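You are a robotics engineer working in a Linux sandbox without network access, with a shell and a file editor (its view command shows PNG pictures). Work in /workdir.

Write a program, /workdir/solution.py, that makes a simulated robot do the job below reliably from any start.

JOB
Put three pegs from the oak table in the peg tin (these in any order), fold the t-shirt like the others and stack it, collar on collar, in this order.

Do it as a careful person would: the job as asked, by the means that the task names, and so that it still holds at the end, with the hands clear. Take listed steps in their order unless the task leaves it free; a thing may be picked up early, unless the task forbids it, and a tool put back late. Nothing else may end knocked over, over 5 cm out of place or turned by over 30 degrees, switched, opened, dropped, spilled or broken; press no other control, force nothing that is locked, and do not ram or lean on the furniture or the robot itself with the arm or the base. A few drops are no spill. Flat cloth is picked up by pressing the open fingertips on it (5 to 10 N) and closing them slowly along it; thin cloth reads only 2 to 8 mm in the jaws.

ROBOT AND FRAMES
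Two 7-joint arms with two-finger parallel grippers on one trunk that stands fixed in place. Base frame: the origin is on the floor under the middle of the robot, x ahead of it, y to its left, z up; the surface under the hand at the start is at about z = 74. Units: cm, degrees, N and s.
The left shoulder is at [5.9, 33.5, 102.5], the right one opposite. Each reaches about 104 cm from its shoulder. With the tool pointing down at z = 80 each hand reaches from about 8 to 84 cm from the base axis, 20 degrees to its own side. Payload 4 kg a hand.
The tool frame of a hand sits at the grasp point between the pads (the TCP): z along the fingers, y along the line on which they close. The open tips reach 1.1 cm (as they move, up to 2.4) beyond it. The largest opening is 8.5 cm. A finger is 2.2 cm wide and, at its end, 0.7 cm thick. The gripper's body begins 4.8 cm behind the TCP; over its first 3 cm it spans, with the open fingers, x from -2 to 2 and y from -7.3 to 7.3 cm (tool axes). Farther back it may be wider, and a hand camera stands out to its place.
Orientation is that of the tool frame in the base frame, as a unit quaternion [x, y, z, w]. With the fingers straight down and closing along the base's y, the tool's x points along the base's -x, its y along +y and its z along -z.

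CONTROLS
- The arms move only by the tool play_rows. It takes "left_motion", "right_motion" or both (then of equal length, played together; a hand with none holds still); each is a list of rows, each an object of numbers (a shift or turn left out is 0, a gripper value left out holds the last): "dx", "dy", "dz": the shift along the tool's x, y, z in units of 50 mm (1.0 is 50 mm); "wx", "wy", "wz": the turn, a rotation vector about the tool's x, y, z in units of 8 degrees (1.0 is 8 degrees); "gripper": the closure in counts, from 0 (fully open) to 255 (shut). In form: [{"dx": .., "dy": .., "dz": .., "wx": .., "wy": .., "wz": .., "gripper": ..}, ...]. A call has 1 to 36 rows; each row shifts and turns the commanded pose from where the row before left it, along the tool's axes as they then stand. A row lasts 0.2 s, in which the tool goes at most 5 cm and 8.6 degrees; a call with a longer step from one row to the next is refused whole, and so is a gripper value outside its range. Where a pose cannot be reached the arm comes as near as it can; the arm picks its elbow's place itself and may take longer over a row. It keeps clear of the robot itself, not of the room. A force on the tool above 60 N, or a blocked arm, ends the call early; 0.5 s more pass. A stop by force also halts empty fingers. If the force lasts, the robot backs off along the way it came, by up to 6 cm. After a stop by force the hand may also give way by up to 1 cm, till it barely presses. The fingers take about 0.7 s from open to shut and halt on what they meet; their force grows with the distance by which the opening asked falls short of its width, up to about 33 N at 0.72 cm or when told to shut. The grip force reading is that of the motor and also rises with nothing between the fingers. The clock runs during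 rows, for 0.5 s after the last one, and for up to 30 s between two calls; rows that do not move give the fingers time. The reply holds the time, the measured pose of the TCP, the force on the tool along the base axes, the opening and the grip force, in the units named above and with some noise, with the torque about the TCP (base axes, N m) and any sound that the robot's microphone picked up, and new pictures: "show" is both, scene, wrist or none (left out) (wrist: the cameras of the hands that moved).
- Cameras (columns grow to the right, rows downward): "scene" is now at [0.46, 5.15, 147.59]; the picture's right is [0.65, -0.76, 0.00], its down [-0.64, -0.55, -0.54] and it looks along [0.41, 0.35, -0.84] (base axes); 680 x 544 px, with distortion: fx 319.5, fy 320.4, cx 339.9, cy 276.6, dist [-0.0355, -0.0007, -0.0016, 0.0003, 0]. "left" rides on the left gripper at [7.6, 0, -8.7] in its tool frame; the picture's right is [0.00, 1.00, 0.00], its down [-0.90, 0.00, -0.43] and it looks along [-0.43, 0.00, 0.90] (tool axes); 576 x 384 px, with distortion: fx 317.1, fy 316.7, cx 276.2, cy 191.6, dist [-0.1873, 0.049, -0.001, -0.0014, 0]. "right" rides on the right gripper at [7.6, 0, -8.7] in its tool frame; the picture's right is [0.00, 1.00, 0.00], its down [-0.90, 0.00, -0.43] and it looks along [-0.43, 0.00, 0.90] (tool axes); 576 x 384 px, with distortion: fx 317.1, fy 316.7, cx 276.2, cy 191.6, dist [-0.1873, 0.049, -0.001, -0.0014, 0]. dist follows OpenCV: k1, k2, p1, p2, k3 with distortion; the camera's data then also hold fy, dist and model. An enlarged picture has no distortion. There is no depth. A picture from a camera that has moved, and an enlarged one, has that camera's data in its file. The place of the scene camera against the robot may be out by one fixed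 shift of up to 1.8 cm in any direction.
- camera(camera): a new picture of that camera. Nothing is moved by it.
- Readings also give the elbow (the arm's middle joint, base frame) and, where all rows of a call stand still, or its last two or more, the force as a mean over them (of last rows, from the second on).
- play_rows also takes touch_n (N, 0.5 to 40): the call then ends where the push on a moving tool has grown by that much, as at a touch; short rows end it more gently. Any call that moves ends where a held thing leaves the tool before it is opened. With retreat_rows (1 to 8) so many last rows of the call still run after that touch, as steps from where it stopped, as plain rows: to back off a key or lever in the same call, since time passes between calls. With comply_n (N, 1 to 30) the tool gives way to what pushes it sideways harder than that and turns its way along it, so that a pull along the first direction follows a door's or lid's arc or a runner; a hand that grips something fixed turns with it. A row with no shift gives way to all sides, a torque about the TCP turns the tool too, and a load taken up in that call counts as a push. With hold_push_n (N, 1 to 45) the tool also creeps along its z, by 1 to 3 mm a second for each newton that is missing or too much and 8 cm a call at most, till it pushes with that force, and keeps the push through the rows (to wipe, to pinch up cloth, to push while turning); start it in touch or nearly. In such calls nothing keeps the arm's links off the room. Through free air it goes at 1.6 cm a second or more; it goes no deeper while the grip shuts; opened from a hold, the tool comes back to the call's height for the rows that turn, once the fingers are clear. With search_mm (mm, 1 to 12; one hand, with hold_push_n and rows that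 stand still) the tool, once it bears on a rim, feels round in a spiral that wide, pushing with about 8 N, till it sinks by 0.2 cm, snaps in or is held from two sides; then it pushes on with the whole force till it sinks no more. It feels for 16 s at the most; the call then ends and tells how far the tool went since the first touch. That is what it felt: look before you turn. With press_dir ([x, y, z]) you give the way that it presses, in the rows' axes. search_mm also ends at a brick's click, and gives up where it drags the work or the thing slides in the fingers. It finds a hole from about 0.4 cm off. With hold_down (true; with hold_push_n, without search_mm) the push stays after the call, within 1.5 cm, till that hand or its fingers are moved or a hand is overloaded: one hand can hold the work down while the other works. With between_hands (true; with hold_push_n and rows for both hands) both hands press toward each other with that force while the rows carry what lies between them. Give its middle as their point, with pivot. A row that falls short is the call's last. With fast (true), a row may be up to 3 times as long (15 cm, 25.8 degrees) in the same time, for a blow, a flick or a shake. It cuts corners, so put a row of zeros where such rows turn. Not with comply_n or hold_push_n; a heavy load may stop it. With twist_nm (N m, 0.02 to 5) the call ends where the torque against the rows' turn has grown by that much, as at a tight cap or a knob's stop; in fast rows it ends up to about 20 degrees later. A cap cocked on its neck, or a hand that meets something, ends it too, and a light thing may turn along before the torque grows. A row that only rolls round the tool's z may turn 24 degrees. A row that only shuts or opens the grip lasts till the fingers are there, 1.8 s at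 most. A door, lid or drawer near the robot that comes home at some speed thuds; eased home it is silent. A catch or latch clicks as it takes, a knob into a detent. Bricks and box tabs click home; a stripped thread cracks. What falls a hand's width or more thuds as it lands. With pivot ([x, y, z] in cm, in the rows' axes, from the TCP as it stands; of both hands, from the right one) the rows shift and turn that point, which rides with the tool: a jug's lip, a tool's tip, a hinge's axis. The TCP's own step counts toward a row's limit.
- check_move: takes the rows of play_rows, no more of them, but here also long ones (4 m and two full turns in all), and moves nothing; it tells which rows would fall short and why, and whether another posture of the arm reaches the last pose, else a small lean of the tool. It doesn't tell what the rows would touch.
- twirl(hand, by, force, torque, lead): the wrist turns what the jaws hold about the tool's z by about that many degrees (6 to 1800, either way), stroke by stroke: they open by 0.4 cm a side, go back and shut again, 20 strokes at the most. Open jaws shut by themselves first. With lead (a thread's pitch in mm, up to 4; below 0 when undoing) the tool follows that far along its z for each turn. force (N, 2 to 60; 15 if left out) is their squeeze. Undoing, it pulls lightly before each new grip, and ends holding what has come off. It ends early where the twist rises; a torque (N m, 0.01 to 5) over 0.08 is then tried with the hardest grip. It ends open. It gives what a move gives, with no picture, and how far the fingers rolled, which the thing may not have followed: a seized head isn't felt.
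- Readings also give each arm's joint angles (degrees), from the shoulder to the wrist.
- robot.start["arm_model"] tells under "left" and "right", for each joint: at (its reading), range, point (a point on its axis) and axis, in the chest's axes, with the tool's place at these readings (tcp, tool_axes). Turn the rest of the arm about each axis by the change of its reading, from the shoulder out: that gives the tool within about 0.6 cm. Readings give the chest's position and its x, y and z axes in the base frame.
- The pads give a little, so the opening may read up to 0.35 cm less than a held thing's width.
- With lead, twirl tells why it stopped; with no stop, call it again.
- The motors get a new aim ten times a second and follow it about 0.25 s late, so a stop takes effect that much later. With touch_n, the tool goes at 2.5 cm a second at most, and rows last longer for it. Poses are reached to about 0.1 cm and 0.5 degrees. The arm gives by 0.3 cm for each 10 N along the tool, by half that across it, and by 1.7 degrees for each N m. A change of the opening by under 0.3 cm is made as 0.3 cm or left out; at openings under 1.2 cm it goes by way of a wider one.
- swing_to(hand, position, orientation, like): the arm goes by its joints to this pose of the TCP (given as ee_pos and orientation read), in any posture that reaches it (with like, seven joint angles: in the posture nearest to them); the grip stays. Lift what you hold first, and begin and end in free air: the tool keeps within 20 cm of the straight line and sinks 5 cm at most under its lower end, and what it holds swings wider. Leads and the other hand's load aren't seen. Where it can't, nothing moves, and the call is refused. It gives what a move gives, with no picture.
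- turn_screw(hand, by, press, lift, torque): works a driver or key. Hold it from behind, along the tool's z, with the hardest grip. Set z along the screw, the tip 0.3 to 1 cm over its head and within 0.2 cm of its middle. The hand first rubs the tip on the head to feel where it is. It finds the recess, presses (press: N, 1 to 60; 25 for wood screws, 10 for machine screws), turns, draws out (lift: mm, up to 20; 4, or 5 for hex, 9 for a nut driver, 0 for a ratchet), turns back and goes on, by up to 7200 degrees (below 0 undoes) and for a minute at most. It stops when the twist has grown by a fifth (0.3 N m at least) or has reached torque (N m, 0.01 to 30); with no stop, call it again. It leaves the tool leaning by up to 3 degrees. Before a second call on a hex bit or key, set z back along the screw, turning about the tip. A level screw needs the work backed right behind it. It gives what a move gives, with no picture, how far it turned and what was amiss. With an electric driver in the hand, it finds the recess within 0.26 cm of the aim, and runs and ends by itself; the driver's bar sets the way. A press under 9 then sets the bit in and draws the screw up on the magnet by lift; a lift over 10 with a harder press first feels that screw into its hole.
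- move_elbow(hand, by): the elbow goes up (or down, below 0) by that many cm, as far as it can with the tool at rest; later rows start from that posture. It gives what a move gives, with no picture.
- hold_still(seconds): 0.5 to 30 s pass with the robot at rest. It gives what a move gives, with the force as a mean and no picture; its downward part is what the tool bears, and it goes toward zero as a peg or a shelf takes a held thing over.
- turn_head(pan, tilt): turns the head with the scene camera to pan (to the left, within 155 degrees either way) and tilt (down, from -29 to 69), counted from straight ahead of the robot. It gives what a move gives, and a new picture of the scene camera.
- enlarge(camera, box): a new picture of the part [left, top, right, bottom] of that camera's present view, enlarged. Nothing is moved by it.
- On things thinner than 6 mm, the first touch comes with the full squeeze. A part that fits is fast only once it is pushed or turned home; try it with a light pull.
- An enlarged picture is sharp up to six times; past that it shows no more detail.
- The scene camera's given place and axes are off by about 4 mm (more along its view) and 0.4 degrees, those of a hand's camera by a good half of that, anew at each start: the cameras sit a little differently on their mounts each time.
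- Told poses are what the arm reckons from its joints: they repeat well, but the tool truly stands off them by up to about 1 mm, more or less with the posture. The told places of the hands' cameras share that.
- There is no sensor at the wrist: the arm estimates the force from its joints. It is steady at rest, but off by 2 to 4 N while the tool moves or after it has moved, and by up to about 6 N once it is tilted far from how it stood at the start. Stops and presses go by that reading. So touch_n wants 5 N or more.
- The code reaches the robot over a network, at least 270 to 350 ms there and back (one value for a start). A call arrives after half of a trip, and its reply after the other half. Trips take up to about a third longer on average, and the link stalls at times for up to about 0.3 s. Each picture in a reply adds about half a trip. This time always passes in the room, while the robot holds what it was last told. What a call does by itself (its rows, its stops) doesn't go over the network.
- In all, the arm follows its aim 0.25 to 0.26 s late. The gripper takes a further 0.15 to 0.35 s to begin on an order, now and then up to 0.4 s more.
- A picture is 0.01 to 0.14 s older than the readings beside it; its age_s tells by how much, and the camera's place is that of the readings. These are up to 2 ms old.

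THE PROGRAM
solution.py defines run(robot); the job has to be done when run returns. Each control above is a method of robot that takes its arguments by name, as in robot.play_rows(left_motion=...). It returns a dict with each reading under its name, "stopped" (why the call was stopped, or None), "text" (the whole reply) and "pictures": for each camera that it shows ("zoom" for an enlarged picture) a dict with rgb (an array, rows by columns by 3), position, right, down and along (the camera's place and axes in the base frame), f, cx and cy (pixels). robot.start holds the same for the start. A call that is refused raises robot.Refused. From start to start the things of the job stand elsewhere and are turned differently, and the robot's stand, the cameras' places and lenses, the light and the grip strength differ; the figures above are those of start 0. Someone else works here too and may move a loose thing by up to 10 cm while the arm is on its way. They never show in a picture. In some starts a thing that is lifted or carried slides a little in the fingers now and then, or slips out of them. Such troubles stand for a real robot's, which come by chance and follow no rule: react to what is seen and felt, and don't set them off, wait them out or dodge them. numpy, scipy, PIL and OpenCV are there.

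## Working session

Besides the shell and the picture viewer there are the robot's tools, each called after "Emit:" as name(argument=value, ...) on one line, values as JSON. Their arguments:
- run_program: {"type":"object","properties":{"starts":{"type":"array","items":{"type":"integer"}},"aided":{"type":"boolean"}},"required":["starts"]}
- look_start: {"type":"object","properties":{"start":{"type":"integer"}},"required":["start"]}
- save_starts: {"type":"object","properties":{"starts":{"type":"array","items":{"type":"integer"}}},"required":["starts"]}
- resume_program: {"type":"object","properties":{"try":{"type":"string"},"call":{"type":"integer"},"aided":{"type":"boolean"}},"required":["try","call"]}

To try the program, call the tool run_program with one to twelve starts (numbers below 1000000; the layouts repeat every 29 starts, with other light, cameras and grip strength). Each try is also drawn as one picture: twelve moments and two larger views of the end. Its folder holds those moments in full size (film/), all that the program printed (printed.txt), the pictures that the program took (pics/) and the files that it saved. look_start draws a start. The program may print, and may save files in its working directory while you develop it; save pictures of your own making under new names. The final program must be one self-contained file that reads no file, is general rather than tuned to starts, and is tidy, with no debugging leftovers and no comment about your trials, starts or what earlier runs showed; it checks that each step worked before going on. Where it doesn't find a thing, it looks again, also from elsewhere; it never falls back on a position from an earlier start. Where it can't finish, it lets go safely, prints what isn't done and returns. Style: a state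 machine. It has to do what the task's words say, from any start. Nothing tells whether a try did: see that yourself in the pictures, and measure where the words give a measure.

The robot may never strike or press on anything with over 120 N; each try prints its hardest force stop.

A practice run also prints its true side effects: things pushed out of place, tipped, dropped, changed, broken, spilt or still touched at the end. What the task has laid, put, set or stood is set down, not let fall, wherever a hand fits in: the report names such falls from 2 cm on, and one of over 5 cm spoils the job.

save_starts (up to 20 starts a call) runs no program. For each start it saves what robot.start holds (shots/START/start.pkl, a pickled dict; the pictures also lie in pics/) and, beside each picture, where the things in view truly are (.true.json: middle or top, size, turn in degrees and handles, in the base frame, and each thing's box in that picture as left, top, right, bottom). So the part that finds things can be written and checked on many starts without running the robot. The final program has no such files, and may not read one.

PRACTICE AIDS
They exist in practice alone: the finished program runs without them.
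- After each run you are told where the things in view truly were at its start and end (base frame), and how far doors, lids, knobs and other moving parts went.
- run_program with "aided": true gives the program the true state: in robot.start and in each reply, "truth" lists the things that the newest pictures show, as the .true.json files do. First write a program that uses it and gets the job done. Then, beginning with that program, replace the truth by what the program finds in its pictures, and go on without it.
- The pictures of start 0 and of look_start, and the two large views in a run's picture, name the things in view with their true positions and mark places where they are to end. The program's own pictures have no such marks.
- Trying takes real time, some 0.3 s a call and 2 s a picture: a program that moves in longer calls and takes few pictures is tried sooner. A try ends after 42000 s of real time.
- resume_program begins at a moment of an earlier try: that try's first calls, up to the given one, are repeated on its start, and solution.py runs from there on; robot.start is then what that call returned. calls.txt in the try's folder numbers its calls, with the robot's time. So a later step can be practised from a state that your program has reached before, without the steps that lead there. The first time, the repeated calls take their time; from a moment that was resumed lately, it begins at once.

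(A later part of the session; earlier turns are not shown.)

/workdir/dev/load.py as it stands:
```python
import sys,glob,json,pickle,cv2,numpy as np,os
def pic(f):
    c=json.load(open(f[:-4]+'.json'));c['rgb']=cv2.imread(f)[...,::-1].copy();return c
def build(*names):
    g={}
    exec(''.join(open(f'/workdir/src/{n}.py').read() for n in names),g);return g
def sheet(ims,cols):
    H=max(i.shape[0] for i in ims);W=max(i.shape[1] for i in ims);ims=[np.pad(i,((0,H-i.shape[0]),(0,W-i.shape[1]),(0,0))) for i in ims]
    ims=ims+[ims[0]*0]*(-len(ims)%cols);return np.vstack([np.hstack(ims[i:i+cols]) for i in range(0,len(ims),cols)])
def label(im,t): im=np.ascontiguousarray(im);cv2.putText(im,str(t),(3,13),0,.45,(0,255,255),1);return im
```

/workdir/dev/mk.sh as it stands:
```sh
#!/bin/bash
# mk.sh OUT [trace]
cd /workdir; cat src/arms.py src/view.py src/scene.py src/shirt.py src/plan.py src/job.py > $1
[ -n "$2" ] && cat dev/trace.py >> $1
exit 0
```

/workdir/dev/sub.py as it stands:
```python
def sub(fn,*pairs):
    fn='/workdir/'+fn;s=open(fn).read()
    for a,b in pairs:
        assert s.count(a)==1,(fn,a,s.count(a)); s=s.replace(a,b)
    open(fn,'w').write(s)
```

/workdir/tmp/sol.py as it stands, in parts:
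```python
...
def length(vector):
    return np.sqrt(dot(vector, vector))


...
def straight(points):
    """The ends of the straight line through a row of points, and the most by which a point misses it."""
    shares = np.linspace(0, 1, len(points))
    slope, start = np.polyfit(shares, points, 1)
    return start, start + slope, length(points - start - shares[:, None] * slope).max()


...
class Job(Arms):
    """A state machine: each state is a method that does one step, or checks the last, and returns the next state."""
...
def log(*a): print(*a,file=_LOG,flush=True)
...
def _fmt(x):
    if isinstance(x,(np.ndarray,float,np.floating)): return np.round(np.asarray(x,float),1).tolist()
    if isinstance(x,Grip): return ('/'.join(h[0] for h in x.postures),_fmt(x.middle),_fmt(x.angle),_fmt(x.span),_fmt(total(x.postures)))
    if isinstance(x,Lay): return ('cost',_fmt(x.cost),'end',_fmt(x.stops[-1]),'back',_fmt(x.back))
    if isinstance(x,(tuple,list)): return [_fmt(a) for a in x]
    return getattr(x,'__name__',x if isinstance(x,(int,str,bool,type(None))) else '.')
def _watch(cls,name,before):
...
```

```bash
cd /workdir; cat dev/trace.py dev/dry.py dev/mc.py; ls runs
```

```text
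# ---- development only: log every call
import time as _time, pickle as _pickle
_LOG=open('log.txt','w');_T0=_time.time();_N=[0]
def log(*a): print(*a,file=_LOG,flush=True)
_plain=Arms.call
def _traced(self,control,**k):
    r=_plain(self,control,**k);_N[0]+=1
    if any(p for p in r.get('pictures',{}).values()):
        _pickle.dump(dict(self.now,pictures=r['pictures'],job={a:(tuple(b) if isinstance(b,Place) else b) for a,b in vars(self).items() if a in('table','tin','pile','correction')}),open(f'st{_N[0]:03d}.pkl','wb'))
    n=len(k.get('left_motion',k.get('right_motion',[])))
    if 'left_ee_pos' in r and control not in('enlarge','camera'):
        log(f"#{_N[0]} {control}{n or ''} {[a for a in k if not a.endswith('motion')] if n else ''} t={r['t']} real={_time.time()-_T0:.0f}",*[f"{h[0]}:{self.tip(h).round(1).tolist()} ln{np.degrees(np.arccos(min(1,-self.axes(h).apply(UP)[2]))):.0f} j3={r[h+'_joint angles'][2]:.0f} F{r[h+'_contact_force']} o{r[h+'_opening']}" for h in HANDS if not n or h+'_motion' in k],(r['stopped'] or '')[:70])
        ex=[l for l in r['text'].split('\n') if l and not l.startswith(('t:','left_','right_','chest','head','left joints','right joints','stopped in'))]
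        if ex: log('    ',ex)
    else:
        log(f"#{_N[0]} {control}")
        for t in r.get('truth',[]) if control=='enlarge' and self.pegs_in==3 else []:
            if 'own_corners' in t: log('   TRUE',t['own_corners'],t['neck'],t.get('lies_open'),t.get('top_z'))
    return r
Arms.call=_traced
def _fmt(x):
    if isinstance(x,(np.ndarray,float,np.floating)): return np.round(np.asarray(x,float),1).tolist()
    if isinstance(x,Grip): return ('/'.join(h[0] for h in x.postures),_fmt(x.middle),_fmt(x.angle),_fmt(x.span),_fmt(total(x.postures)))
    if isinstance(x,Lay): return ('cost',_fmt(x.cost),'end',_fmt(x.stops[-1]),'back',_fmt(x.back))
    if isinstance(x,(tuple,list)): return [_fmt(a) for a in x]
    return getattr(x,'__name__',x if isinstance(x,(int,str,bool,type(None))) else '.')
def _watch(cls,name,before):
    f=getattr(cls,name)
    def g(self,*a,**k):
        if before: log(f'== {name}',*[_fmt(x) for x in a if isinstance(x,(Grip,Lay))])
        t=_time.process_time()
        try: r=f(self,*a,**k)
        except Trouble as e: log(f'!! {name}: {e}');raise
        if not before: log(f'   {name} ->',_fmt(r),_fmt([vars(self).get(n) for n in ('hem_miss','collar_miss')]) if cls is Shirt else '')
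        if name=='calibrate': log('   correction',_fmt(self.correction),'table',_fmt(self.table))
        if name=='check_stack' or name=='unfold': log('   tin',_fmt(self.tin),'pile',_fmt(self.pile))
        return r
    g.__name__=name;setattr(cls,name,g)
for _n in 'survey calibrate move_peg search_pegs unfold pinch lay lay_by_end lay_by_pair lay_by_hem fold_second_side fold_onto_pile check_stack recover'.split():
    if hasattr(Job,_n): _watch(Job,_n,True)
for _n in 'hem collar face_up'.split(): _watch(Shirt,_n,False)
_watch(Job,'visible_pegs',False)
MOST_PINCHES=9
_let_go=Job.let_go
def _split(self,hands,stations=()):
    if len(stations)==8:
        self.move(stations[:4]);self.zoom(np.array([self.tip(h)+[0,0,z] for h in HANDS for z in(0,-28)]),70);stations=stations[4:]
    _let_go(self,hands,stations)
Job.let_go=_split
"""dry.py STARTS: run tmp/sol.py on the stand-in."""
import sys,os,time,importlib.util,traceback,shutil
sys.path.insert(0,'/workdir/dev')
from fake import *
from cam import Cam
def load(path):
    sp=importlib.util.spec_from_file_location('sol',path);m=importlib.util.module_from_spec(sp);sp.loader.exec_module(m);return m
def verdict(f):
    R=rotv([0,0,np.radians(f.pile[1])]);l=(f.X()-[*f.pile[0],78.1])@R;lo,hi=l.min(0),l.max(0)
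    T=rotv([0,0,np.radians(f.tin[1])]);n=sum((abs(((q['p']-[*f.tin[0],0])@T)[:2])<[4,4.5]).all() for q in f.pegs)
    return f"pegs {n} x {lo[0]:.1f}..{hi[0]:.1f} y {lo[1]:.1f}..{hi[1]:.1f} z {lo[2]:.1f}..{hi[2]:.1f} neck {l[f.c.keys[4]].round(1)}"
def one(start):
    d=f'/workdir/tmp/dry{start}';shutil.rmtree(d,ignore_errors=True);os.makedirs(d);t=time.time();f=Fake(start,start//29,**eval(os.environ.get('PAR','{}')));f.cam=Cam(f);os.chdir(d)
    try: load('/workdir/tmp/sol.py').run(f)
    except Exception: traceback.print_exc()
    print(start,'t',round(f.t),'active',round(f.active),'real',round(time.time()-t),'shift',f.cam.shift.round(1),verdict(f),f.notes[:8],flush=True)
    if f.film: cv2.imwrite('film.png',sheet(f.film,6))
if __name__=='__main__':
    from multiprocessing import Pool
    Pool(2).map(one,list(map(int,sys.argv[1:])),1)
"""mc.py N LAYOUTS: the planner on an ideal shirt."""
import sys,os,types,time;sys.path.insert(0,'/workdir/dev')
from load import build,sheet,label
from fake import TABLES,HIDDEN
from lay import things
globals().update(build('arms','view','scene','shirt','plan','job'))
def shape(mask,free,place=None,up=True):
    s=Shirt.__new__(Shirt);s.mask=mask;s.free=free;s.field=depth(mask);s.ring=outline(mask);s.centre=PLAN[mask].mean(0);s.face_up=up;s.place=place;s.shade=0*s.field;return s
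FULL=both_sides(HALF_OUTLINE)
def layout(L):
    T=things(L);g=lambda n:[t for t in T if t['name']==n];hid=HIDDEN.get(L,{})
    pile=hid.get('pile') or (g('folded white t-shirt')[0]['centre'][:2],g('folded white t-shirt')[0]['yaw'])
    tin=hid.get('tin') or (g('peg tin')[0]['centre'][:2],g('peg tin')[0]['yaw']);x,y=TABLES[L]
    return np.array([x+36,y-50.]),Place(np.array(pile[0],float),pile[1]+90.),Place(np.array(tin[0],float),tin[1]),np.array(g('white t-shirt')[0]['centre'][:2])
class Ideal(Job):
    def __init__(s,L):
        Job.__init__(s,types.SimpleNamespace(start={}));s.table,s.pile,s.tin,s.heap=layout(L);s.scene=types.SimpleNamespace(top=filled(rectangle(s.table,0.,TABLE_SIZE)));s.out=[];s.polys=[];s.pegs_in=3
        if os.environ.get('NOTIN'): s.tin=Place(np.array([110.,-80]),0.)
        s.room=make_room(s.scene.top,s.pile,s.tin)
    def shirt(s,h): return s.cur
    def park(s): pass
    def pile_from_above(s): return types.SimpleNamespace(pile_below=lambda p:p)
    def pinch(s,grip,*a): s.g=total(grip.postures)
    def lay(s,plan,taut=None):
        s.last_lay=plan;w=max(total(station(plan.grip,*st)) for st in plan.stops[:-2]);e=total(station(plan.grip,*plan.stops[-1],trailing(plan.back)))
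        s.out.append(f'{s.kind}{float(plan.cost):.0f}'+(f'(!{max(w,e):.0f})' if max(w,e)>3 else ''))
    def put(s,poly,place=None,up=True):
        s.polys.append(poly);m=filled(poly)&(depth(s.scene.top)>-3.5)&(depth(filled(rectangle(*s.pile,PILE_SIZE+2)))<-1);s.cur=shape(pieces(m,100)[0],s.room.hands<1.5,place,up)
    def lying(s,rs,noise):
        p=s.last_lay;t=rs.randn()*noise*1.5;return partial(laid,p.stops[-1][0]+rs.randn(2)*noise*.7,p.stops[-1][1]+t,p.back+t)
def pose(ly,ends,pts=None):
    a,b=ly(hung(np.array([[0.,0],[48,0]]),*ends));return Place(a,bearing(b-a))
def trial(L,seed):
    j=Ideal(L);rs=np.random.RandomState(seed+100*L);G=globals();seen={}
    def spy(grip,room,pile,ends,trail,f=Job.lay_by_edge.__globals__['plan_edge']):
        p=f(grip,room,pile,ends,trail);seen[id(p.grip)]=ends;return p
    g=Job.lay_by_edge.__globals__;old=g['plan_edge'];g['plan_edge']=spy
    try:
        a=rs.uniform(0,360);j.put(placed([[13,1],[13,-1],[3,-9],[-7,-7],[-9,3],[0,9]],j.heap,a));j.kind='end';j.lay_by_end(j.cur)
        j.put(j.lying(rs,2)(both_sides([[-1,2],[18,7],[36,11],[50,5]])))
        for i in range(3):
            j.kind='pair'
            if j.lay_by_pair(j.cur): break
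            j.kind='end';j.lay_by_end(j.cur);j.put(j.lying(rs,2)(both_sides([[-1,2],[18,7],[36,11],[50,5]])))
        ly=j.lying(rs,1.5);k=rs.choice([-1,1])
        if rs.rand()<.5: ends=np.array([[33,24.],[33,-24]]);P=both_sides([[0,17.3],[26,17.3],[27,22],[33,26.5],[35,25]])
        else: ends=np.array([[36.5,24],[1.7,-15.6]])[::k];P=np.array([[0,-17.3],[3,-13],[36,26],[37.5,26.5],[43.3,15.5],[48,5],[48,-5],[43.3,-15.5],[37.5,-26.5],[28.5,-21.3],[29.3,-17.3]])
        if len(P)==10: pl=pose(ly,ends)
        else:
            a,b,c=ly(hung(np.array([[10.,-15],[45,-15],[45,0]]),*ends));an=bearing(b-a);m=np.sign(dot(across(b-a),c-b));P=P*[1,m];pl=Place(a-placed([[10,-15*m]],np.zeros(2),an)[0],an)
        j.put(placed(P,*pl),pl,rs.rand()<.5);state=j.unfold;r='FAIL steps'
        for i in range(9):
            j.kind={'unfold':'u','fold_second_side':'second','fold_onto_pile':'stack'}[state.__name__];n=len(j.out)
            try: nxt=state()
            except Trouble as e: j.out.append(f'[{e}]'[:32]);state=j.unfold;continue
            if nxt==j.check_stack: r=f"ok {len([o for o in j.out if o[0]!='['])} turn {wrap(j.last_lay.grip.angle-90-j.pile.angle):.0f}";break
            p=j.last_lay
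            if nxt==j.fold_second_side:
                k=-j.second_side;j.out[-1]='first'+j.out[-1][1:];a,b=j.lying(rs,.8)(hung(np.array([[0.,0],[48,0]]),*fold_pinches(k)));pl=Place(a,bearing(b-a))
                j.put(placed(np.array([[0,10.9],[45.7,10.3],*HALF_OUTLINE[5:],*(HALF_OUTLINE[::-1]*[1,-1])])*[1,k],*pl),pl)
            elif nxt==j.fold_onto_pile: j.put(placed(both_sides([[0,10.7],[45.7,10.3],*HALF_OUTLINE[5:]]),*pl),pl)
            elif id(p.grip) in seen:
                ends=seen[id(p.grip)];j.out[-1]=('side' if ends[0,1]*ends[1,1]>0 else 'hem' if ends[0,0]<5 else 'top')+j.out[-1][1:]
                a,b=j.lying(rs,1.5)(hung(np.array([[5.,0],[30,0]]),*ends));pl=Place(a-5*unit(b-a),bearing(b-a));j.put(placed(FULL,*pl),pl)
            else: r='FAIL lost';break
            state=nxt
    except Trouble as e: r='FAIL '+str(e)
    g['plan_edge']=old
    return j,f"{L} {r} | "+' '.join(j.out)
def canvas(j):
    im=np.full((230,330,3),255,'u1');P=lambda p:np.stack([(90-np.asarray(p)[...,1])*2,(115-np.asarray(p)[...,0])*2],-1).round().astype('i4')
    def poly(p,c,t=1): cv2.polylines(im,[P(p)],True,c,t)
    poly(rectangle(j.table,0.,TABLE_SIZE),(0,90,160));poly(rectangle(*j.pile,PILE_SIZE),(0,0,0));poly(rectangle(*j.tin,TIN_SIZE),(255,0,0));poly([j.pile.centre,j.pile.centre+12*heading(j.pile.angle)],(0,0,0))
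    for h in HANDS: cv2.circle(im,P(SHOULDER[h][:2]).tolist(),4,(0,0,255),-1)
    return im,poly
def one(a):
    t=time.process_time();j,r=trial(*a);im,poly=canvas(j)
    for p,c in zip(j.polys[-3:],((200,200,200),(0,160,0),(0,0,255))): poly(p,c)
    cv2.putText(im,r[:16],(3,14),0,.5,(0,0,0));print(r,f'{time.process_time()-t:.0f}s',flush=True);return cv2.resize(im,None,fx=.8,fy=.8,interpolation=cv2.INTER_AREA)
if __name__=='__main__':
    from multiprocessing import Pool
    cv2.imwrite('tmp/a.png',sheet(Pool(2).map(one,[(L,s) for L in map(int,sys.argv[2:]) for s in range(int(sys.argv[1]))],1),6))
003_start0
004_start20
005_start0
005_start1
005_start18
005_start2
005_start22
005_start23
005_start24
005_start26
005_start3
005_start5
005_start6
005_start9
006_start13
006_start14
006_start17
006_start19
006_start20
006_start7
007_start16
007_start17
007_start19
007_start20
007_start21
007_start7
008_start16
008_start17
008_start19
008_start20
008_start21
008_start7
009_start13
009_start16
009_start17
009_start19
009_start20
009_start7
010_start7
011_start19
012_start12
012_start14
012_start15
012_start21
012_start25
012_start8
```

```bash
cd /workdir; cat dev/fake.py | head -200; cat dev/load.py dev/show.py dev/seq.py dev/packet.py dev/lg.sh
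```

```text
"""Offline stand-in for the robot, with the cloth model."""
import sys,os,pickle,json,glob,numpy as np,cv2
sys.path.insert(0,'/workdir/dev')
from scipy.spatial.transform import Rotation as Rot
import cloth as CL
from lay import things
HANDS=('left','right')
def rotv(v): return cv2.Rodrigues(np.asarray(v,float))[0]
def logm(R): return cv2.Rodrigues(R)[0].ravel()
class Kin:
    def __init__(s,m):
        P=np.array(m['point']+[m['tcp']],float)+[0,0,102.48];A=np.array(m['axis'],float);A/=np.linalg.norm(A,axis=1)[:,None];T=np.array(m['tool_axes']).T
        for j in range(7):
            R=rotv(A[j]*np.radians(-m['at'][j]));P[j+1:]=(P[j+1:]-P[j])@R.T+P[j];A[j+1:]=A[j+1:]@R.T;T=R@T
        s.P,s.A,s.T=P,A,Rot.from_matrix(T).as_matrix();s.lim=np.array(m['range'],float);s.q=np.array(m['at'],float);s.upd()
    def fk(s,q):
        P=s.P.copy();A=s.A.copy();T=s.T
        for j in range(7):
            R=rotv(A[j]*np.radians(q[j]));P[j+1:]=(P[j+1:]-P[j])@R.T+P[j];A[j+1:]=A[j+1:]@R.T;T=R@T
        return P,A,T
    def upd(s): s.pts,_,s.R=s.fk(s.q);s.p=s.pts[7]
    def ik(s,p,R,q):
        for it in range(40):
            P,A,T=s.fk(q);e=np.r_[p-P[7],30*logm(R@T.T)]
            if np.linalg.norm(e)<.02: break
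            J=np.vstack([np.cross(A,P[7]-P[:7]).T,30*A.T]);w=np.ones(7)
            for k in range(2):
                dq=np.degrees(w*(J.T@np.linalg.solve((J*w)@J.T+.5*np.eye(6),e)));bad=(q+dq>s.lim[:,1]-2)|(q+dq<s.lim[:,0]+2)
                if not bad.any(): break
                w[bad]=.001
            q=np.clip(q+dq*min(1,15/(np.abs(dq).max()+1e-9)),s.lim[:,0]+2,s.lim[:,1]-2)
        return q,np.linalg.norm(e)
    def balls(s,w):
        P=s.pts;L=[]
        for a,b,r in((P[1],P[3],5),(P[3],P[5],4.6),(P[5],s.p-s.R[:,2]*10,4.5)): L+=[(*(a+(b-a)*t),r) for t in np.linspace(0,1,9)]
        for y in(-1,1): L+=[(*(s.p+s.R@[0,y*(w*.33+2.6),-4]),2),(*(s.p+s.R@[0,y*(w*.5+.5),0]),1.1),(*(s.p+s.R@[0,y*2,-8]),3)]
        return np.array(L+[(*(s.p+s.R@[7.6,0,-10.5]),2.8)])
TABLES={0:(21,77),1:(28,31),2:(22,28),3:(29,73),4:(27,57),5:(21,77),6:(33,68),7:(21.5,50),8:(32,51),9:(22,37),10:(31,70),11:(31,51),12:(23,46),13:(21,51.5),14:(21.5,46.5),15:(26,51),16:(23.5,48),17:(26.5,51),18:(23,59),19:(21.5,48),20:(22.5,53),21:(21.5,48),22:(34,57),23:(36,72),24:(22.5,46.5),25:(22,43),26:(21,77),27:(26,60),28:(33,62)}
HIDDEN={10:dict(pile=((73,-14),-95)),18:dict(tin=((74.8,41.7),35)),23:dict(pile=((68,-14),-93),tin=((52.5,17),100)),27:dict(pile=((66,-17),-68),tin=((41,-11),110))}
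def ext(w): return np.interp(w,[0,4.5,6.5,8.5],[2.4,2.2,1.8,1.1])
def make_ball(c,rs):
    idx=np.where(np.linalg.norm(c.uv-[rs.uniform(-10,10),rs.uniform(-38,-22)],axis=1)<1.6)[0];c.X[:,2]=.1+c.par['th']*(1-c.side)/2;c.X[:,0]*=-1
    for d,T in(((0,0,46),1.6),((0,0,0),.8),((rs.randn(),rs.randn(),-34),1.6)):
        for i in range(int(T/.05)): c.step(.05,idx,c.X[idx,:3]+np.array(d)/int(T/.05))
    for i in range(24): c.step(.05)
class Fake:
    class Refused(Exception): pass
    def __init__(s,start,seed=0,state=None,**par):
        s.rs=rs=np.random.RandomState(start*1000+seed);L=start%29;s.base=pickle.load(open(f'/workdir/shots/{L}/start.pkl','rb'))
        cwd=os.getcwd();os.chdir('/workdir');T=things(L);os.chdir(cwd);g=lambda n:[t for t in T if t['name']==n];hid=HIDDEN.get(L,{})
        s.arm={h:Kin(s.base['arm_model'][h]) for h in HANDS};s.w={h:8.5 for h in HANDS};s.aim=dict(s.w);s.held={h:None for h in HANDS};s.peg={h:None for h in HANDS};s.F={h:np.zeros(3) for h in HANDS}
        s.pile=hid.get('pile') or (g('folded white t-shirt')[0]['centre'][:2],g('folded white t-shirt')[0]['yaw'])
        s.tin=hid.get('tin') or (g('peg tin')[0]['centre'][:2],g('peg tin')[0]['yaw'])
        s.pegs=[dict(p=np.array(t['centre'],float),R=rotv([0,0,np.radians(t['yaw'])])) for t in g('peg')]
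        x,y=TABLES[L];s.table=(x,x+72,y-100,y);s.head=list(s.base['head pan, tilt'])
        s.c=c=CL.Cloth(**par);sh=g('white t-shirt')[0]
        if state is None:
            B=np.load('/workdir/dev/balls.npy');c.X[:]=B[(start+seed*7)%len(B)];m=c.X[:,:2].mean(0);d=c.X[c.keys[3],:2]-m;e=np.array(sh['own_corners'][3][:2])-sh['centre'][:2];a=np.arctan2(e[1],e[0])-np.arctan2(d[1],d[0])
            c.X[:,:2]=(c.X[:,:2]-m)@rotv([0,0,a])[:2,:2].T+sh['centre'][:2]
        else: state(s)
        c.V[:]=0;c.O[:]=c.X;s.setboxes();s.t=0;s.active=0;s.awake=0;s.notes=[];s.film=[];s.sm={h:(s.arm[h].p.copy(),s.arm[h].R.copy()) for h in HANDS};s.lastfilm=-9;s.cam=None;s.calls=0
        s.start=dict(s.base);s.start.update(s.reply())
    def setboxes(s):
        t=s.table;s.boxes=[(((t[0]+t[1])/2,(t[2]+t[3])/2,-1.5),(36,50,1.5),0),((*s.pile[0],2.05),(10.75,12.2,2.05),np.radians(s.pile[1])),((*s.tin[0],2.25),(7.5,5,2.25),np.radians(s.tin[1])),((-10,0,-1.5),(22,50,1.5),0)]
        s.c.boxes(s.boxes)
    def note(s,x):
        if not s.notes or s.notes[-1][1][:14]!=x[:14]: s.notes.append((round(s.t,1),x))
    def X(s): return s.c.X[:,:3]+[0,0,74]
    def truth(s):
        X=s.X();r=lambda a:np.round(a,1).astype(float).round(1).tolist()
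        return [dict(name='white t-shirt',centre=r(X.mean(0)),own_corners=r(X[s.c.keys[:4]]),neck=r(X[s.c.keys[4]]),lies_open=0,top_z=r(X[:,2].max())),dict(name='dolly tin',top=[*s.tin[0],74.4],yaw=s.tin[1]),dict(name='peg tin',centre=[*s.tin[0],76.2],yaw=s.tin[1]),
          dict(name='folded white t-shirt',centre=[*s.pile[0],77.1],yaw=s.pile[1])]+[dict(name='peg',centre=r(p['p']),yaw=float(np.degrees(np.arctan2(p['R'][1,0],p['R'][0,0])))) for p in s.pegs]
    def reply(s,stopped=None,text='',cams=()):
        r=dict(stopped=stopped,text=text,t=round(s.t,1),truth=s.truth(),pictures={k:s.picture(k) for k in cams});r['head pan, tilt']=list(s.head);s.calls+=1
        for h,a in s.arm.items():
            o=s.w[h]
            r.update({h+'_ee_pos':a.p.round(2).tolist(),h+'_orientation':Rot.from_matrix(a.R).as_quat().round(3).tolist(),h+'_contact_force':(s.F[h]+s.rs.randn(3)*.7).round(1).tolist(),h+'_opening':round(o,2),h+'_joint angles':a.q.round(1).tolist(),h+'_elbow':a.pts[3].tolist()})
        return r
    def picture(s,k,box=None): return s.cam.shoot(s,k,box) if s.cam else {}
    def floor(s,p):
        z=-1e3
        for j,(c,sz,a) in enumerate(s.boxes[:3]):
            l=(p[:2]-c[:2])@rotv([0,0,a])[:2,:2]
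            if (np.abs(l)<sz[:2]).all(): z=max(z,74.4 if j==2 and (np.abs(l)<np.array(sz[:2])-.3).all() else 74+c[2]+sz[2])
        return z
    def contact(s,h):
        """Depth of the deepest fingertip corner under what bears it."""
        a=s.arm[h];w=s.w[h];pen=-9
        if a.p[2]>84: return pen
        for y in(-1,1):
            for x in(-.8,.8):
                for o in(0.,.7):
                    p=a.p+a.R@[x,y*(w/2+o),ext(w)];z=s.floor(p)
                    if s.held[h] is None and x>0 and o==0: lay=min(.9,.06*(np.linalg.norm(s.c.X[:,:2]-p[:2],axis=1)<1.4).sum())
                    elif s.held[h] is not None: lay=.1
                    elif x<0 and o==0: lay=0
                    pen=max(pen,z+lay-p[2])
        if s.peg[h] is not None:
            q=s.peg[h][0]
            for e in(-4.8,4.8): p=q['p']+q['R'][:,0]*e;pen=max(pen,s.floor(p)+.8-p[2])
        return pen
    def fingers(s,h,dt):
        a=s.arm[h];c=s.c;w0=s.w[h];aim=s.aim[h];tip=a.p+a.R[:,2]*ext(w0)
        if aim<w0-.01:
            if s.peg[h] is None and s.held[h] is None and aim<1.5:
                for q in s.pegs:
                    l=(q['p']-a.p)@a.R
                    if abs(l[0])<4.5 and abs(l[1])<w0/2 and -1<l[2]<2.4 and abs(q['R'][:,0]@a.R[:,1])<.5:
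                        l[1]=0;x=a.R.T@q['R'][:,0];x[1]=0;x/=np.linalg.norm(x);s.peg[h]=(q,l,np.column_stack([x,[0,1,0],np.cross(x,[0,1,0])]))
            if s.held[h] is None and s.peg[h] is None and w0>2:
                l=(s.X()-tip)@a.R;near=(np.abs(l[:,1])<w0/2+.1)&(np.abs(l[:,0])<1.3)&(l[:,2]>-3.5)&(l[:,2]<(1.6 if s.contact(h)>-.3 else .2))
                if near.sum()>=1 and (np.abs(l[near,1]).max()>w0/2-1.6):
                    i=np.where(near)[0];l0=l[i];l1=l0.copy();l1[:,1]*=.12;l1[:,2]=np.minimum(l0[:,2],0)*.5-.25-np.maximum(w0/2-np.abs(l0[:,1])-.3,0)*.9
                    s.held[h]=dict(i=i,l0=l0,l1=l1,w0=w0,min=min(.9,.15+.03*len(i)));s.awake=1.2
            lo=1.6 if s.peg[h] is not None else s.held[h]['min'] if s.held[h] else 0
            s.w[h]=max(aim,lo,w0-12*dt)
        elif aim>w0+.01:
            s.w[h]=min(aim,w0+12*dt)
            if s.held[h] and s.w[h]>1.3: s.held[h]=None
            if s.peg[h] is not None and s.w[h]>1.8:
                q=s.peg[h][0];z=s.floor(q['p'])+.8
                if q['p'][2]-z>1.5: s.note(f'peg fell {q["p"][2]-z:.1f}')
                q['p'][2]=z;q['R']=rotv([0,0,np.arctan2(q['R'][1,0],q['R'][0,0])]);s.peg[h]=None
        if s.peg[h] is not None: q,l,R=s.peg[h];q['p']=a.p+a.R@l;q['R']=a.R@R
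    def tick(s,dt):
        for _ in range(max(1,round(dt/.05))):
            s.t+=.05;idx=[];to=[]
            for h,a in s.arm.items():
                s.fingers(h,.05);p,R=s.sm[h];p=p+(a.p-p)*.33;R=R@rotv(logm(R.T@a.R)*.33);s.sm[h]=(p,R);H=s.held[h]
                if H:
                    f=np.clip((H['w0']-s.w[h])/(H['w0']-H['min']),0,1);idx.append(H['i']);to.append(p+(H['l0']+(H['l1']-H['l0'])*f+[0,0,ext(s.w[h])])@R.T-[0,0,74]);s.awake=1.2
            if s.awake>0:
                s.awake-=.05;s.active+=.05
                s.c.step(.05,*((np.concatenate(idx),np.vstack(to)) if idx else ()))
                if s.awake<=0: s.c.V[:]=0
                if s.c.hit[2]>200: s.note('cloth on tin')
                s.c.hit[:]=0
                if s.active-s.lastfilm>=s.filmdt or s.awake<=0: s.lastfilm=s.active;s.snap()
    filmdt=1e9
    def snap(s):
        im=CL.view(s.c,org=(55,(s.table[2]+s.table[3])/2,0),sc=2.6,W=220,H=280);yc=(s.table[2]+s.table[3])/2
        px=lambda p:(int(110+(p[0]-55)*2.6),int(140-(p[1]-yc)*2.6))
        for c,sz,a in s.boxes[:3]: cv2.polylines(im,[np.array([px(c[:2]+rotv([0,0,a])[:2,:2]@(np.array(k)*sz[:2])) for k in((1,1),(1,-1),(-1,-1),(-1,1))])],True,(0,0,0))
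        for k,i in enumerate(s.c.keys): cv2.putText(im,'1234n'[k],px(s.c.X[i]),0,.4,(0,0,255),1)
        for h,a in s.arm.items(): cv2.circle(im,px(a.p),3,(0,200,0),-1)
        im=np.ascontiguousarray(np.rot90(im));cv2.putText(im,f'{s.t:.0f}',(2,12),0,.4,(0,255,255));s.film.append(im)
    def forces(s):
        for h in HANDS: s.F[h]=np.array([0,0,max(0,s.contact(h))*33.])
        if all(s.held.values()):
            i,j=[s.held[h]['i'] for h in HANDS];c=s.c;over=np.linalg.norm(c.X[i,None,:3]-c.X[j,:3],axis=2)-np.linalg.norm(c.uv[i,None]-c.uv[j],axis=2)
            f=max(0,over.max()+.5)*2.5;u=s.arm['right'].p-s.arm['left'].p;u/=np.linalg.norm(u);s.F['left']+=u*f;s.F['right']-=u*f
            if f>14: s.note(f'overstretch {f:.0f}')
    def clash(s):
        A,B=[s.arm[h].balls(s.w[h]) for h in HANDS];gap=(np.linalg.norm(A[:,None,:3]-B[:,:3],axis=2)-A[:,3:]-B[:,3]).min()
        for b in np.vstack([A[18:],B[18:]]):
            if b[2]<86 and b[3]>1.5:
                for j,(c,sz,a) in enumerate(s.boxes[:3]):
                    l=np.abs((b[:3]-c-[0,0,74])@rotv([0,0,a]))-sz
                    if np.linalg.norm(np.maximum(l,0))<b[3]: s.note(f'body hits box{j}')
        return gap
    def play_rows(s,left_motion=None,right_motion=None,show=None,touch_n=None,fast=False,hold_push_n=None,press_dir=None):
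        M={h:m for h,m in zip(HANDS,(left_motion,right_motion)) if m};n=len(next(iter(M.values())));k=3 if fast else 1
        if n>36 or any(len(m)!=n for m in M.values()): raise s.Refused('rows')
        D={h:np.array([[r.get(x,0) for x in('dx','dy','dz','wx','wy','wz')] for r in m])*[5,5,5,8,8,8] for h,m in M.items()}
        for d in D.values():
            if np.linalg.norm(d[:,:3],axis=1).max()>5*k or np.linalg.norm(d[:,3:],axis=1).max()>8.6*k: raise s.Refused(f'step too long {np.linalg.norm(d[:,:3],axis=1).max()} {np.linalg.norm(d[:,3:],axis=1).max()}')
        s.tick(.2);cmd={h:(s.arm[h].p.copy(),s.arm[h].R.copy()) for h in M};s.forces();F0={h:s.F[h].copy() for h in M};stop=None;text=''
        for i in range(n):
            m=2 if not touch_n else max(2,int(np.ceil(max(np.linalg.norm(d[i,:3]) for d in D.values())/.25)))
            for h in M:
                if 'gripper' in M[h][i]:
                    if not 0<=M[h][i]['gripper']<=255: raise s.Refused('gripper')
                    s.aim[h]=8.5*(1-M[h][i]['gripper']/255)
            if all(not d[i].any() for d in D.values()) and any('gripper' in M[h][i] for h in M): m=7
            for j in range(1,m+1):
                for h in M:
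                    p,R=cmd[h];a=s.arm[h]
                    if hold_push_n: p[2]-=np.clip((hold_push_n/33-s.contact(h))*.6,-.16,.16)
                    a.q,e=a.ik(p+R@D[h][i,:3]*j/m,R@rotv(np.radians(D[h][i,3:])*j/m),a.q);a.upd()
                    if e>.5: text=f'{h} hand out of reach row {i} q={a.q.round()} p={a.p.round()}'
                if s.clash()<1: text='hand out of reach: would meet the other arm'
                s.tick(.1);s.forces()
                if touch_n and any(np.linalg.norm(s.F[h]-F0[h])>touch_n for h in M): stop='touch'
                if any(np.linalg.norm(s.F[h])>60 for h in M): stop='force';s.note('FORCE STOP')
                if stop: break
            if text: s.note(text)
            if stop or text: break
            cmd={h:(p+R@D[h][i,:3],R@rotv(np.radians(D[h][i,3:]))) for h,(p,R) in cmd.items()}
        s.tick(.8);s.forces()
        return s.reply(stop,text,{'both':['scene',*M],'scene':['scene'],'wrist':list(M)}.get(show,()))
    def swing_to(s,hand,position,orientation,like=None):
        a=s.arm[hand];q,e=a.ik(np.array(position),Rot.from_quat(orientation).as_matrix(),np.array(like,float))
        if e>.3: raise s.Refused('swing')
        a.q=q;a.upd();s.sm[hand]=(a.p.copy(),a.R.copy());s.tick(1.5);s.t+=6;return s.reply()
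    def turn_head(s,pan,tilt): s.head=[pan,tilt];s.tick(1.5);return s.reply(cams=['scene'])
    def hold_still(s,seconds): s.tick(seconds+.4);return s.reply()
    def camera(s,camera): s.tick(.5);return s.reply(cams=[camera])
    def enlarge(s,camera,box): s.tick(.5);r=s.reply();r['pictures']={'zoom':s.picture(camera,box)};return r
def sheet(ims,cols):
    ims=list(ims)+[ims[0]*0]*(-len(ims)%cols);return np.vstack([np.hstack(ims[i:i+cols]) for i in range(0,len(ims),cols)])
import sys,glob,json,pickle,cv2,numpy as np,os
def pic(f):
    c=json.load(open(f[:-4]+'.json'));c['rgb']=cv2.imread(f)[...,::-1].copy();return c
def build(*names):
    g={}
    exec(''.join(open(f'/workdir/src/{n}.py').read() for n in names),g);return g
def sheet(ims,cols):
    H=max(i.shape[0] for i in ims);W=max(i.shape[1] for i in ims);ims=[np.pad(i,((0,H-i.shape[0]),(0,W-i.shape[1]),(0,0))) for i in ims]
    ims=ims+[ims[0]*0]*(-len(ims)%cols);return np.vstack([np.hstack(ims[i:i+cols]) for i in range(0,len(ims),cols)])
def label(im,t): im=np.ascontiguousarray(im);cv2.putText(im,str(t),(3,13),0,.45,(0,255,255),1);return im
from load import *
PILES={e['name'].split('#')[0]:e['pile'] for e in pickle.load(open('/workdir/tmp/data.pkl','rb'))[::-1] if e['pile']}
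def states(g,names=None,h=.4):
    for e in pickle.load(open('/workdir/tmp/data.pkl','rb')):
        if names and not any(e['name']==n or n.endswith('*') and e['name'].startswith(n[:-1]) for n in names): continue
        S=g['Scene'](g['View'](e['pic'],e['correction']),e['table']);m=S.white
        e['pile']=e['pile'] or PILES.get(e['name'].split('#')[0])
        if e['pile']: m=m&(g['depth'](S.covered(g['Place'](*e['pile']),g['PILE_SIZE']+2,g['PILE_HEIGHT']))<-1)
        yield e,S,g['Shirt'](S,g['pieces'](m,100)[0],h,m|True)
def draw(g,e,S,sh,extra=(),px=4,half=34,edge=True):
    c=(sh.ring.max(0)+sh.ring.min(0))/2;X,Y=np.meshgrid(np.arange(half,-half,-1/px),np.arange(half,-half,-1/px),indexing='ij')
    im=cv2.remap(S.view.rgb[...,::-1].copy(),S.view.pixels(g['above'](np.stack([X,Y],-1)+c,.4)).astype('f4'),None,cv2.INTER_LINEAR)
    P=lambda p:tuple(((half-(np.asarray(p)[:2]-c))*px)[::-1].round().astype(int).tolist())
    if edge:
        for q in sh.ring[::3]: cv2.circle(im,P(q),0,(0,160,0))
    for p,col in extra:
        for q in np.reshape(p,(-1,2)): cv2.circle(im,P(q),1,col,-1)
    for k,p in zip('1234n',e['keys']): cv2.putText(im,k,tuple(np.add(P(p),(-4,4)).tolist()),0,.4,(0,0,255),1)
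    return label(im,e['name'])
if __name__=='__main__':
    g=build('arms','view','scene','shirt');px=float(os.environ.get('PX',4))
    cv2.imwrite('/workdir/tmp/a.png',sheet([draw(g,*x,px=px) for x in states(g,sys.argv[1:])],int(1600/68/px)))
"""seq.py N0 N1 RUNS: top views of the whole-table pictures of runs once the pegs are done, one row a run."""
from load import *
import re,os
def top(s,px,box,z=74.5):
    c=s['pictures']['zoom'];x0,x1,y0,y1=box;o=c['position']+s.get('job',{}).get('correction',0)
    X,Y=np.meshgrid(np.arange(x1,x0,-1/px),np.arange(y1,y0,-1/px),indexing='ij');P=np.stack([X,Y,X*0+z],-1)-o;w=P@c['along']
    im=cv2.remap(c['rgb'][...,::-1].copy(),(c['cx']+c['f']*(P@c['right'])/w).astype('f4'),(c['cy']+c['f']*(P@c['down'])/w).astype('f4'),cv2.INTER_AREA)
    for t in s.get('truth',[]):
        if t['name']=='white t-shirt':
            for k,p in zip('1234n',t['own_corners']+[t['neck']]): cv2.putText(im,k,(int((y1-p[1])*px)-4,int((x1-p[0])*px)+4),0,.4,(0,0,255),1)
    return im
def looks(d):
    L=open(d+'/log.txt').read();out=[];new=False
    for l in L.split('\n'):
        if l.startswith('== lay ('): new=True
        m=re.match(r'#(\d+) enlarge',l)
        if m and new:
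            s=pickle.load(open(f'{d}/st{int(m[1]):03d}.pkl','rb'))
            if s['left_ee_pos'][1]>70 and s['right_ee_pos'][1]<-70: out.append((int(m[1]),s));new=False
    return out
def row(d,n0,n1,px=float(os.environ.get('PX',2.8))):
    ims=[]
    for n,s in looks(d)[n0:n1]:
        x,y=s['job']['table'];ims.append(label(top(s,px,(x-38,x+32,y-eval(os.environ.get('R','24')),y+52)),f"{d.split('start')[1]} #{n}"))
    H,W=ims[0].shape[:2];ims=[cv2.resize(i,(W,H)) for i in ims]
    return ims+[ims[0]*0]*(n1-n0-len(ims))
if __name__=='__main__':
    n0,n1=int(sys.argv[1]),int(sys.argv[2]);cv2.imwrite('tmp/a.png',sheet(sum((row(d,n0,n1) for d in sys.argv[3:]),[]),n1-n0))
"""packet.py RUNS: the finished packet from above in the true pile's frame (lines: pile, and 2.5 cm round it)."""
from load import *
import re
globals().update(build('arms','view'))
from lay import things
from fake import HIDDEN
def pile(L):
    t=[t for t in things(L) if t['name']=='folded white t-shirt'];p=HIDDEN.get(L,{}).get('pile') or (t[0]['centre'][:2],t[0]['yaw']);return np.array(p[0],float),p[1]+90.
def top(v,c,a,z,px=10,half=18):
    X,Y=np.meshgrid(np.arange(half,-half,-1/px),np.arange(half,-half,-1/px),indexing='ij');P=placed(np.stack([X,Y],-1).reshape(-1,2),c,a).reshape(*X.shape,2)
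    im=cv2.remap(v.rgb[...,::-1].copy(),v.pixels(above(P,z)).astype('f4'),None,cv2.INTER_LINEAR)
    for g,col in((0,(0,200,0)),(2.5,(0,0,255))): cv2.rectangle(im,(int((half-10.75-g)*px),int((half-12.2-g)*px)),(int((half+10.75+g)*px),int((half+12.2+g)*px)),col,1)
    return im
if __name__=='__main__':
    ims=[]
    for d in sys.argv[1:]:
        c,a=pile(int(d.split('start')[1])%29);F=sorted(glob.glob(d+'/st*.pkl'));S=[pickle.load(open(f,'rb')) for f in F[-4:]]
        s=pickle.load(open(F[4],'rb'));cor=S[-1]['job']['correction'];ims.append(label(top(View(list(s['pictures'].values())[0],cor),c,a,3.9),'before'))
        for s in (S[0],S[2],S[3]):
            k,p=list(s['pictures'].items())[0];ims.append(label(top(View(p,cor if k in('zoom','scene') else 0.),c,a,5.6),d[-11:]+k))
    cv2.imwrite('tmp/a.png',sheet(ims,4))
#!/bin/bash
# lg.sh LOG: the log without the moves
grep -v "^#" $1 | grep -v "^== move_peg\|visible_pegs\|^   tin\|^== unfold\|survey\|^== calib\|face_up\|^== recover\|^!! lay\|^!! pinch" | sed 's/\[\[/[/g; s/\]\]/]/g; s/, /,/g; s/^== lay_by_\([a-z]*\).*/BY \1/; s/== //; s/'"'"'//g' | cut -c1-150 | tr -s ' ' | tr '\n' ' ' | sed 's/ TRUE/\nTRUE/g' | uniq | head -${2:-14} | cut -c1-330; echo
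```

```bash
cd /workdir; ls runs/012_start25 runs/012_start25/* | head -120; cat dev/t_pile.py; nproc; free -g
```

```text
runs/012_start25/calls.txt
runs/012_start25/film.png
runs/012_start25/log.txt
runs/012_start25/printed.txt
runs/012_start25/solution.py
runs/012_start25/st003.pkl
runs/012_start25/st004.pkl
runs/012_start25/st005.pkl
runs/012_start25/st007.pkl
runs/012_start25/st008.pkl
runs/012_start25/st011.pkl
runs/012_start25/st013.pkl
runs/012_start25/st018.pkl
runs/012_start25/st025.pkl
runs/012_start25/st027.pkl
runs/012_start25/st032.pkl
runs/012_start25/st040.pkl
runs/012_start25/st042.pkl
runs/012_start25/st047.pkl
runs/012_start25/st055.pkl
runs/012_start25/st056.pkl
runs/012_start25/st065.pkl
runs/012_start25/st076.pkl
runs/012_start25/st088.pkl
runs/012_start25/st100.pkl
runs/012_start25/st110.pkl
runs/012_start25/st120.pkl
runs/012_start25/st131.pkl
runs/012_start25/st141.pkl
runs/012_start25/st149.pkl
runs/012_start25/st153.pkl
runs/012_start25/st154.pkl
runs/012_start25/st156.pkl
runs/012_start25/st158.pkl

runs/012_start25:
calls.txt
film
film.png
log.txt
pics
printed.txt
solution.py
st003.pkl
st004.pkl
st005.pkl
st007.pkl
st008.pkl
st011.pkl
st013.pkl
st018.pkl
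st025.pkl
st027.pkl
st032.pkl
st040.pkl
st042.pkl
st047.pkl
st055.pkl
st056.pkl
st065.pkl
st076.pkl
st088.pkl
st100.pkl
st110.pkl
st120.pkl
st131.pkl
st141.pkl
st149.pkl
st153.pkl
st154.pkl
st156.pkl
st158.pkl

runs/012_start25/film:
00_0s.png
01_20s.png
02_39s.png
03_65s.png
04_92s.png
05_128s.png
06_154s.png
07_199s.png
08_253s.png
09_318s.png
10_378s.png
11_458s.png

runs/012_start25/pics:
000_left.json
000_left.png
000_right.json
000_right.png
000_scene.json
000_scene.png
005_scene.json
005_scene.png
006_scene.json
006_scene.png
007_zoom.json
007_zoom.png
010_zoom.json
010_zoom.png
011_zoom.json
011_zoom.png
015_zoom.json
015_zoom.png
018_right.json
018_right.png
025_right.json
025_right.png
034_zoom.json
034_zoom.png
037_left.json
037_left.png
044_left.json
044_left.png
054_zoom.json
054_zoom.png
057_right.json
057_right.png
from load import *
g=build('arms','view','scene','shirt');globals().update({k:v for k,v in g.items() if not k.startswith('__')})
ims=[]
for d in sorted(glob.glob('runs/009_*')+glob.glob('runs/012_*')+glob.glob('runs/01[3-9]_*')):
    T=[]
    for f in sorted(glob.glob(d+'/st*.pkl')):
        T=sorted([t for t in pickle.load(open(f,'rb')).get('truth',[]) if t['name']=='folded white t-shirt'],key=lambda t:-t['centre'][2])
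        if T: break
    for f in sorted(glob.glob(d+'/st*.pkl')):
        s=pickle.load(open(f,'rb'));z=s['pictures'].get('zoom');job=s.get('job',{})
        if not z or z['f']>900 or s['left_ee_pos'][1]<70 or s['right_ee_pos'][1]>-70 or not np.any(job.get('correction',0)): continue
        S=Scene(View(z,job['correction']),job['table']);p=S.pile()
        if not p or not T: continue
        a=T[0]['yaw']+90;rel=lambda q:np.round([dot(np.array(q[:2])-T[0]['centre'][:2],heading(a+k)) for k in(0,90)],1)
        print(d,'bearing %.0f dist %.0f a %.0f'%(bearing(p.centre),length(p.centre),wrap(a)),'est',rel(p.centre),'ang %.1f'%wrap(p.angle-a),'lower',[(rel(t['centre']),round(t['yaw']-T[0]['yaw'],1)) for t in T[1:]],T[0]['size'],T[0]['centre'][2],job['correction'].round(1))
        px=7;X,Y=np.meshgrid(np.arange(18,-18,-1/px),np.arange(18,-18,-1/px),indexing='ij');P=placed(np.stack([X,Y],-1).reshape(-1,2),np.array(T[0]['centre'][:2]),a).reshape(*X.shape,2)
        im=cv2.remap(S.view.rgb[...,::-1].copy(),S.view.pixels(above(P,3.8)).astype('f4'),None,cv2.INTER_LINEAR)
        cv2.rectangle(im,(int((18-10.75)*px),int((18-12.2)*px)),(int((18+10.75)*px),int((18+12.2)*px)),(0,200,0));ims.append(label(im,d[5:]))
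        break
cv2.imwrite('tmp/a.png',sheet(ims,6))
2
               total        used        free      shared  buff/cache   available
Mem:               3           0           3           0           0           3
Swap:              0           0           0
```

```bash
cd /workdir; export OMP_NUM_THREADS=1 OPENBLAS_NUM_THREADS=1
python - <<'E'
import sys;sys.path.insert(0,'dev')
from sub import sub
sub('dev/trace.py',
("""        if not before: log(f'   {name} ->',_fmt(r),_fmt([vars(self).get(n) for n in ('hem_miss','collar_miss')]) if cls is Shirt else '')""",
 """        if not before: log(f'   {name}{_fmt([x for x in a if isinstance(x,int)]) if cls is Shirt else ""} ->',_fmt(r),_fmt([vars(self).get(n) for n in ('score','collar_miss')]) if cls is Shirt else '',f'{_time.process_time()-t:.1f}s')"""),
("lay_by_hem fold_second_side","lay_by_edge fold_first_side fold_second_side"),
("for _n in 'hem collar face_up'.split(): _watch(Shirt,_n,False)",
 """for _n in 'match fold_line'.split(): _watch(Shirt,_n,False)
for _n in 'pile_below overhang'.split(): _watch(Scene,_n,False)
_edges=Job.folded_edges
def _logged_edges(self,shirt):
    e=_edges(self,shirt);log('   widths',_fmt(length(e[0]-e[1])),'crooked',_fmt(straight(e[0])[2]),_fmt(straight(e.mean(axis=0))[2]));return e
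Job.folded_edges=_logged_edges"""),
("MOST_PINCHES=9","MOST_PINCHES=11"))
E
sed -n '/^MOST_PINCHES/,$p' dev/trace.py; dev/mk.sh tmp/sol.py 1; time python dev/dry.py 25 7 2>&1 | tail -20
```

```text
MOST_PINCHES=11
_let_go=Job.let_go
def _split(self,hands,stations=()):
    if len(stations)==8:
        self.move(stations[:4]);self.zoom(np.array([self.tip(h)+[0,0,z] for h in HANDS for z in(0,-28)]),70);stations=stations[4:]
    _let_go(self,hands,stations)
Job.let_go=_split
25 t 363 active 80 real 182 shift [-0.2  0.5 -0. ] pegs 3 x -11.4..11.7 y -10.7..14.1 z -1.3..4.1 neck [ 1.4 12.4  1.4] [(274.6, 'right hand out of reach row 11 q=[-173.  -37.  -89.   96.  -50.   71.   61.] p=[ 41. -68. 104.]')]
unfold: a hand fell short
Not done: the t-shirt is not folded neatly on the pile.
7 t 494 active 137 real 279 shift [-1.3 -0.5  0.2] pegs 3 x -64.5..-17.0 y -25.0..8.5 z -4.0..-0.4 neck [-18.7  -5.2  -3.7] [(227.4, 'left hand out of reach row 11 q=[-149.   39. -173.   95.   26.   99.   80.] p=[ 22.  40. 126.]'), (478.2, 'right hand out of reach row 11 q=[-173.  -30. -100.   95.  -41.   64.   52.] p=[ 42. -67. 104.]')]
real	4m39.918s
user	6m55.148s
sys	0m2.432s
```

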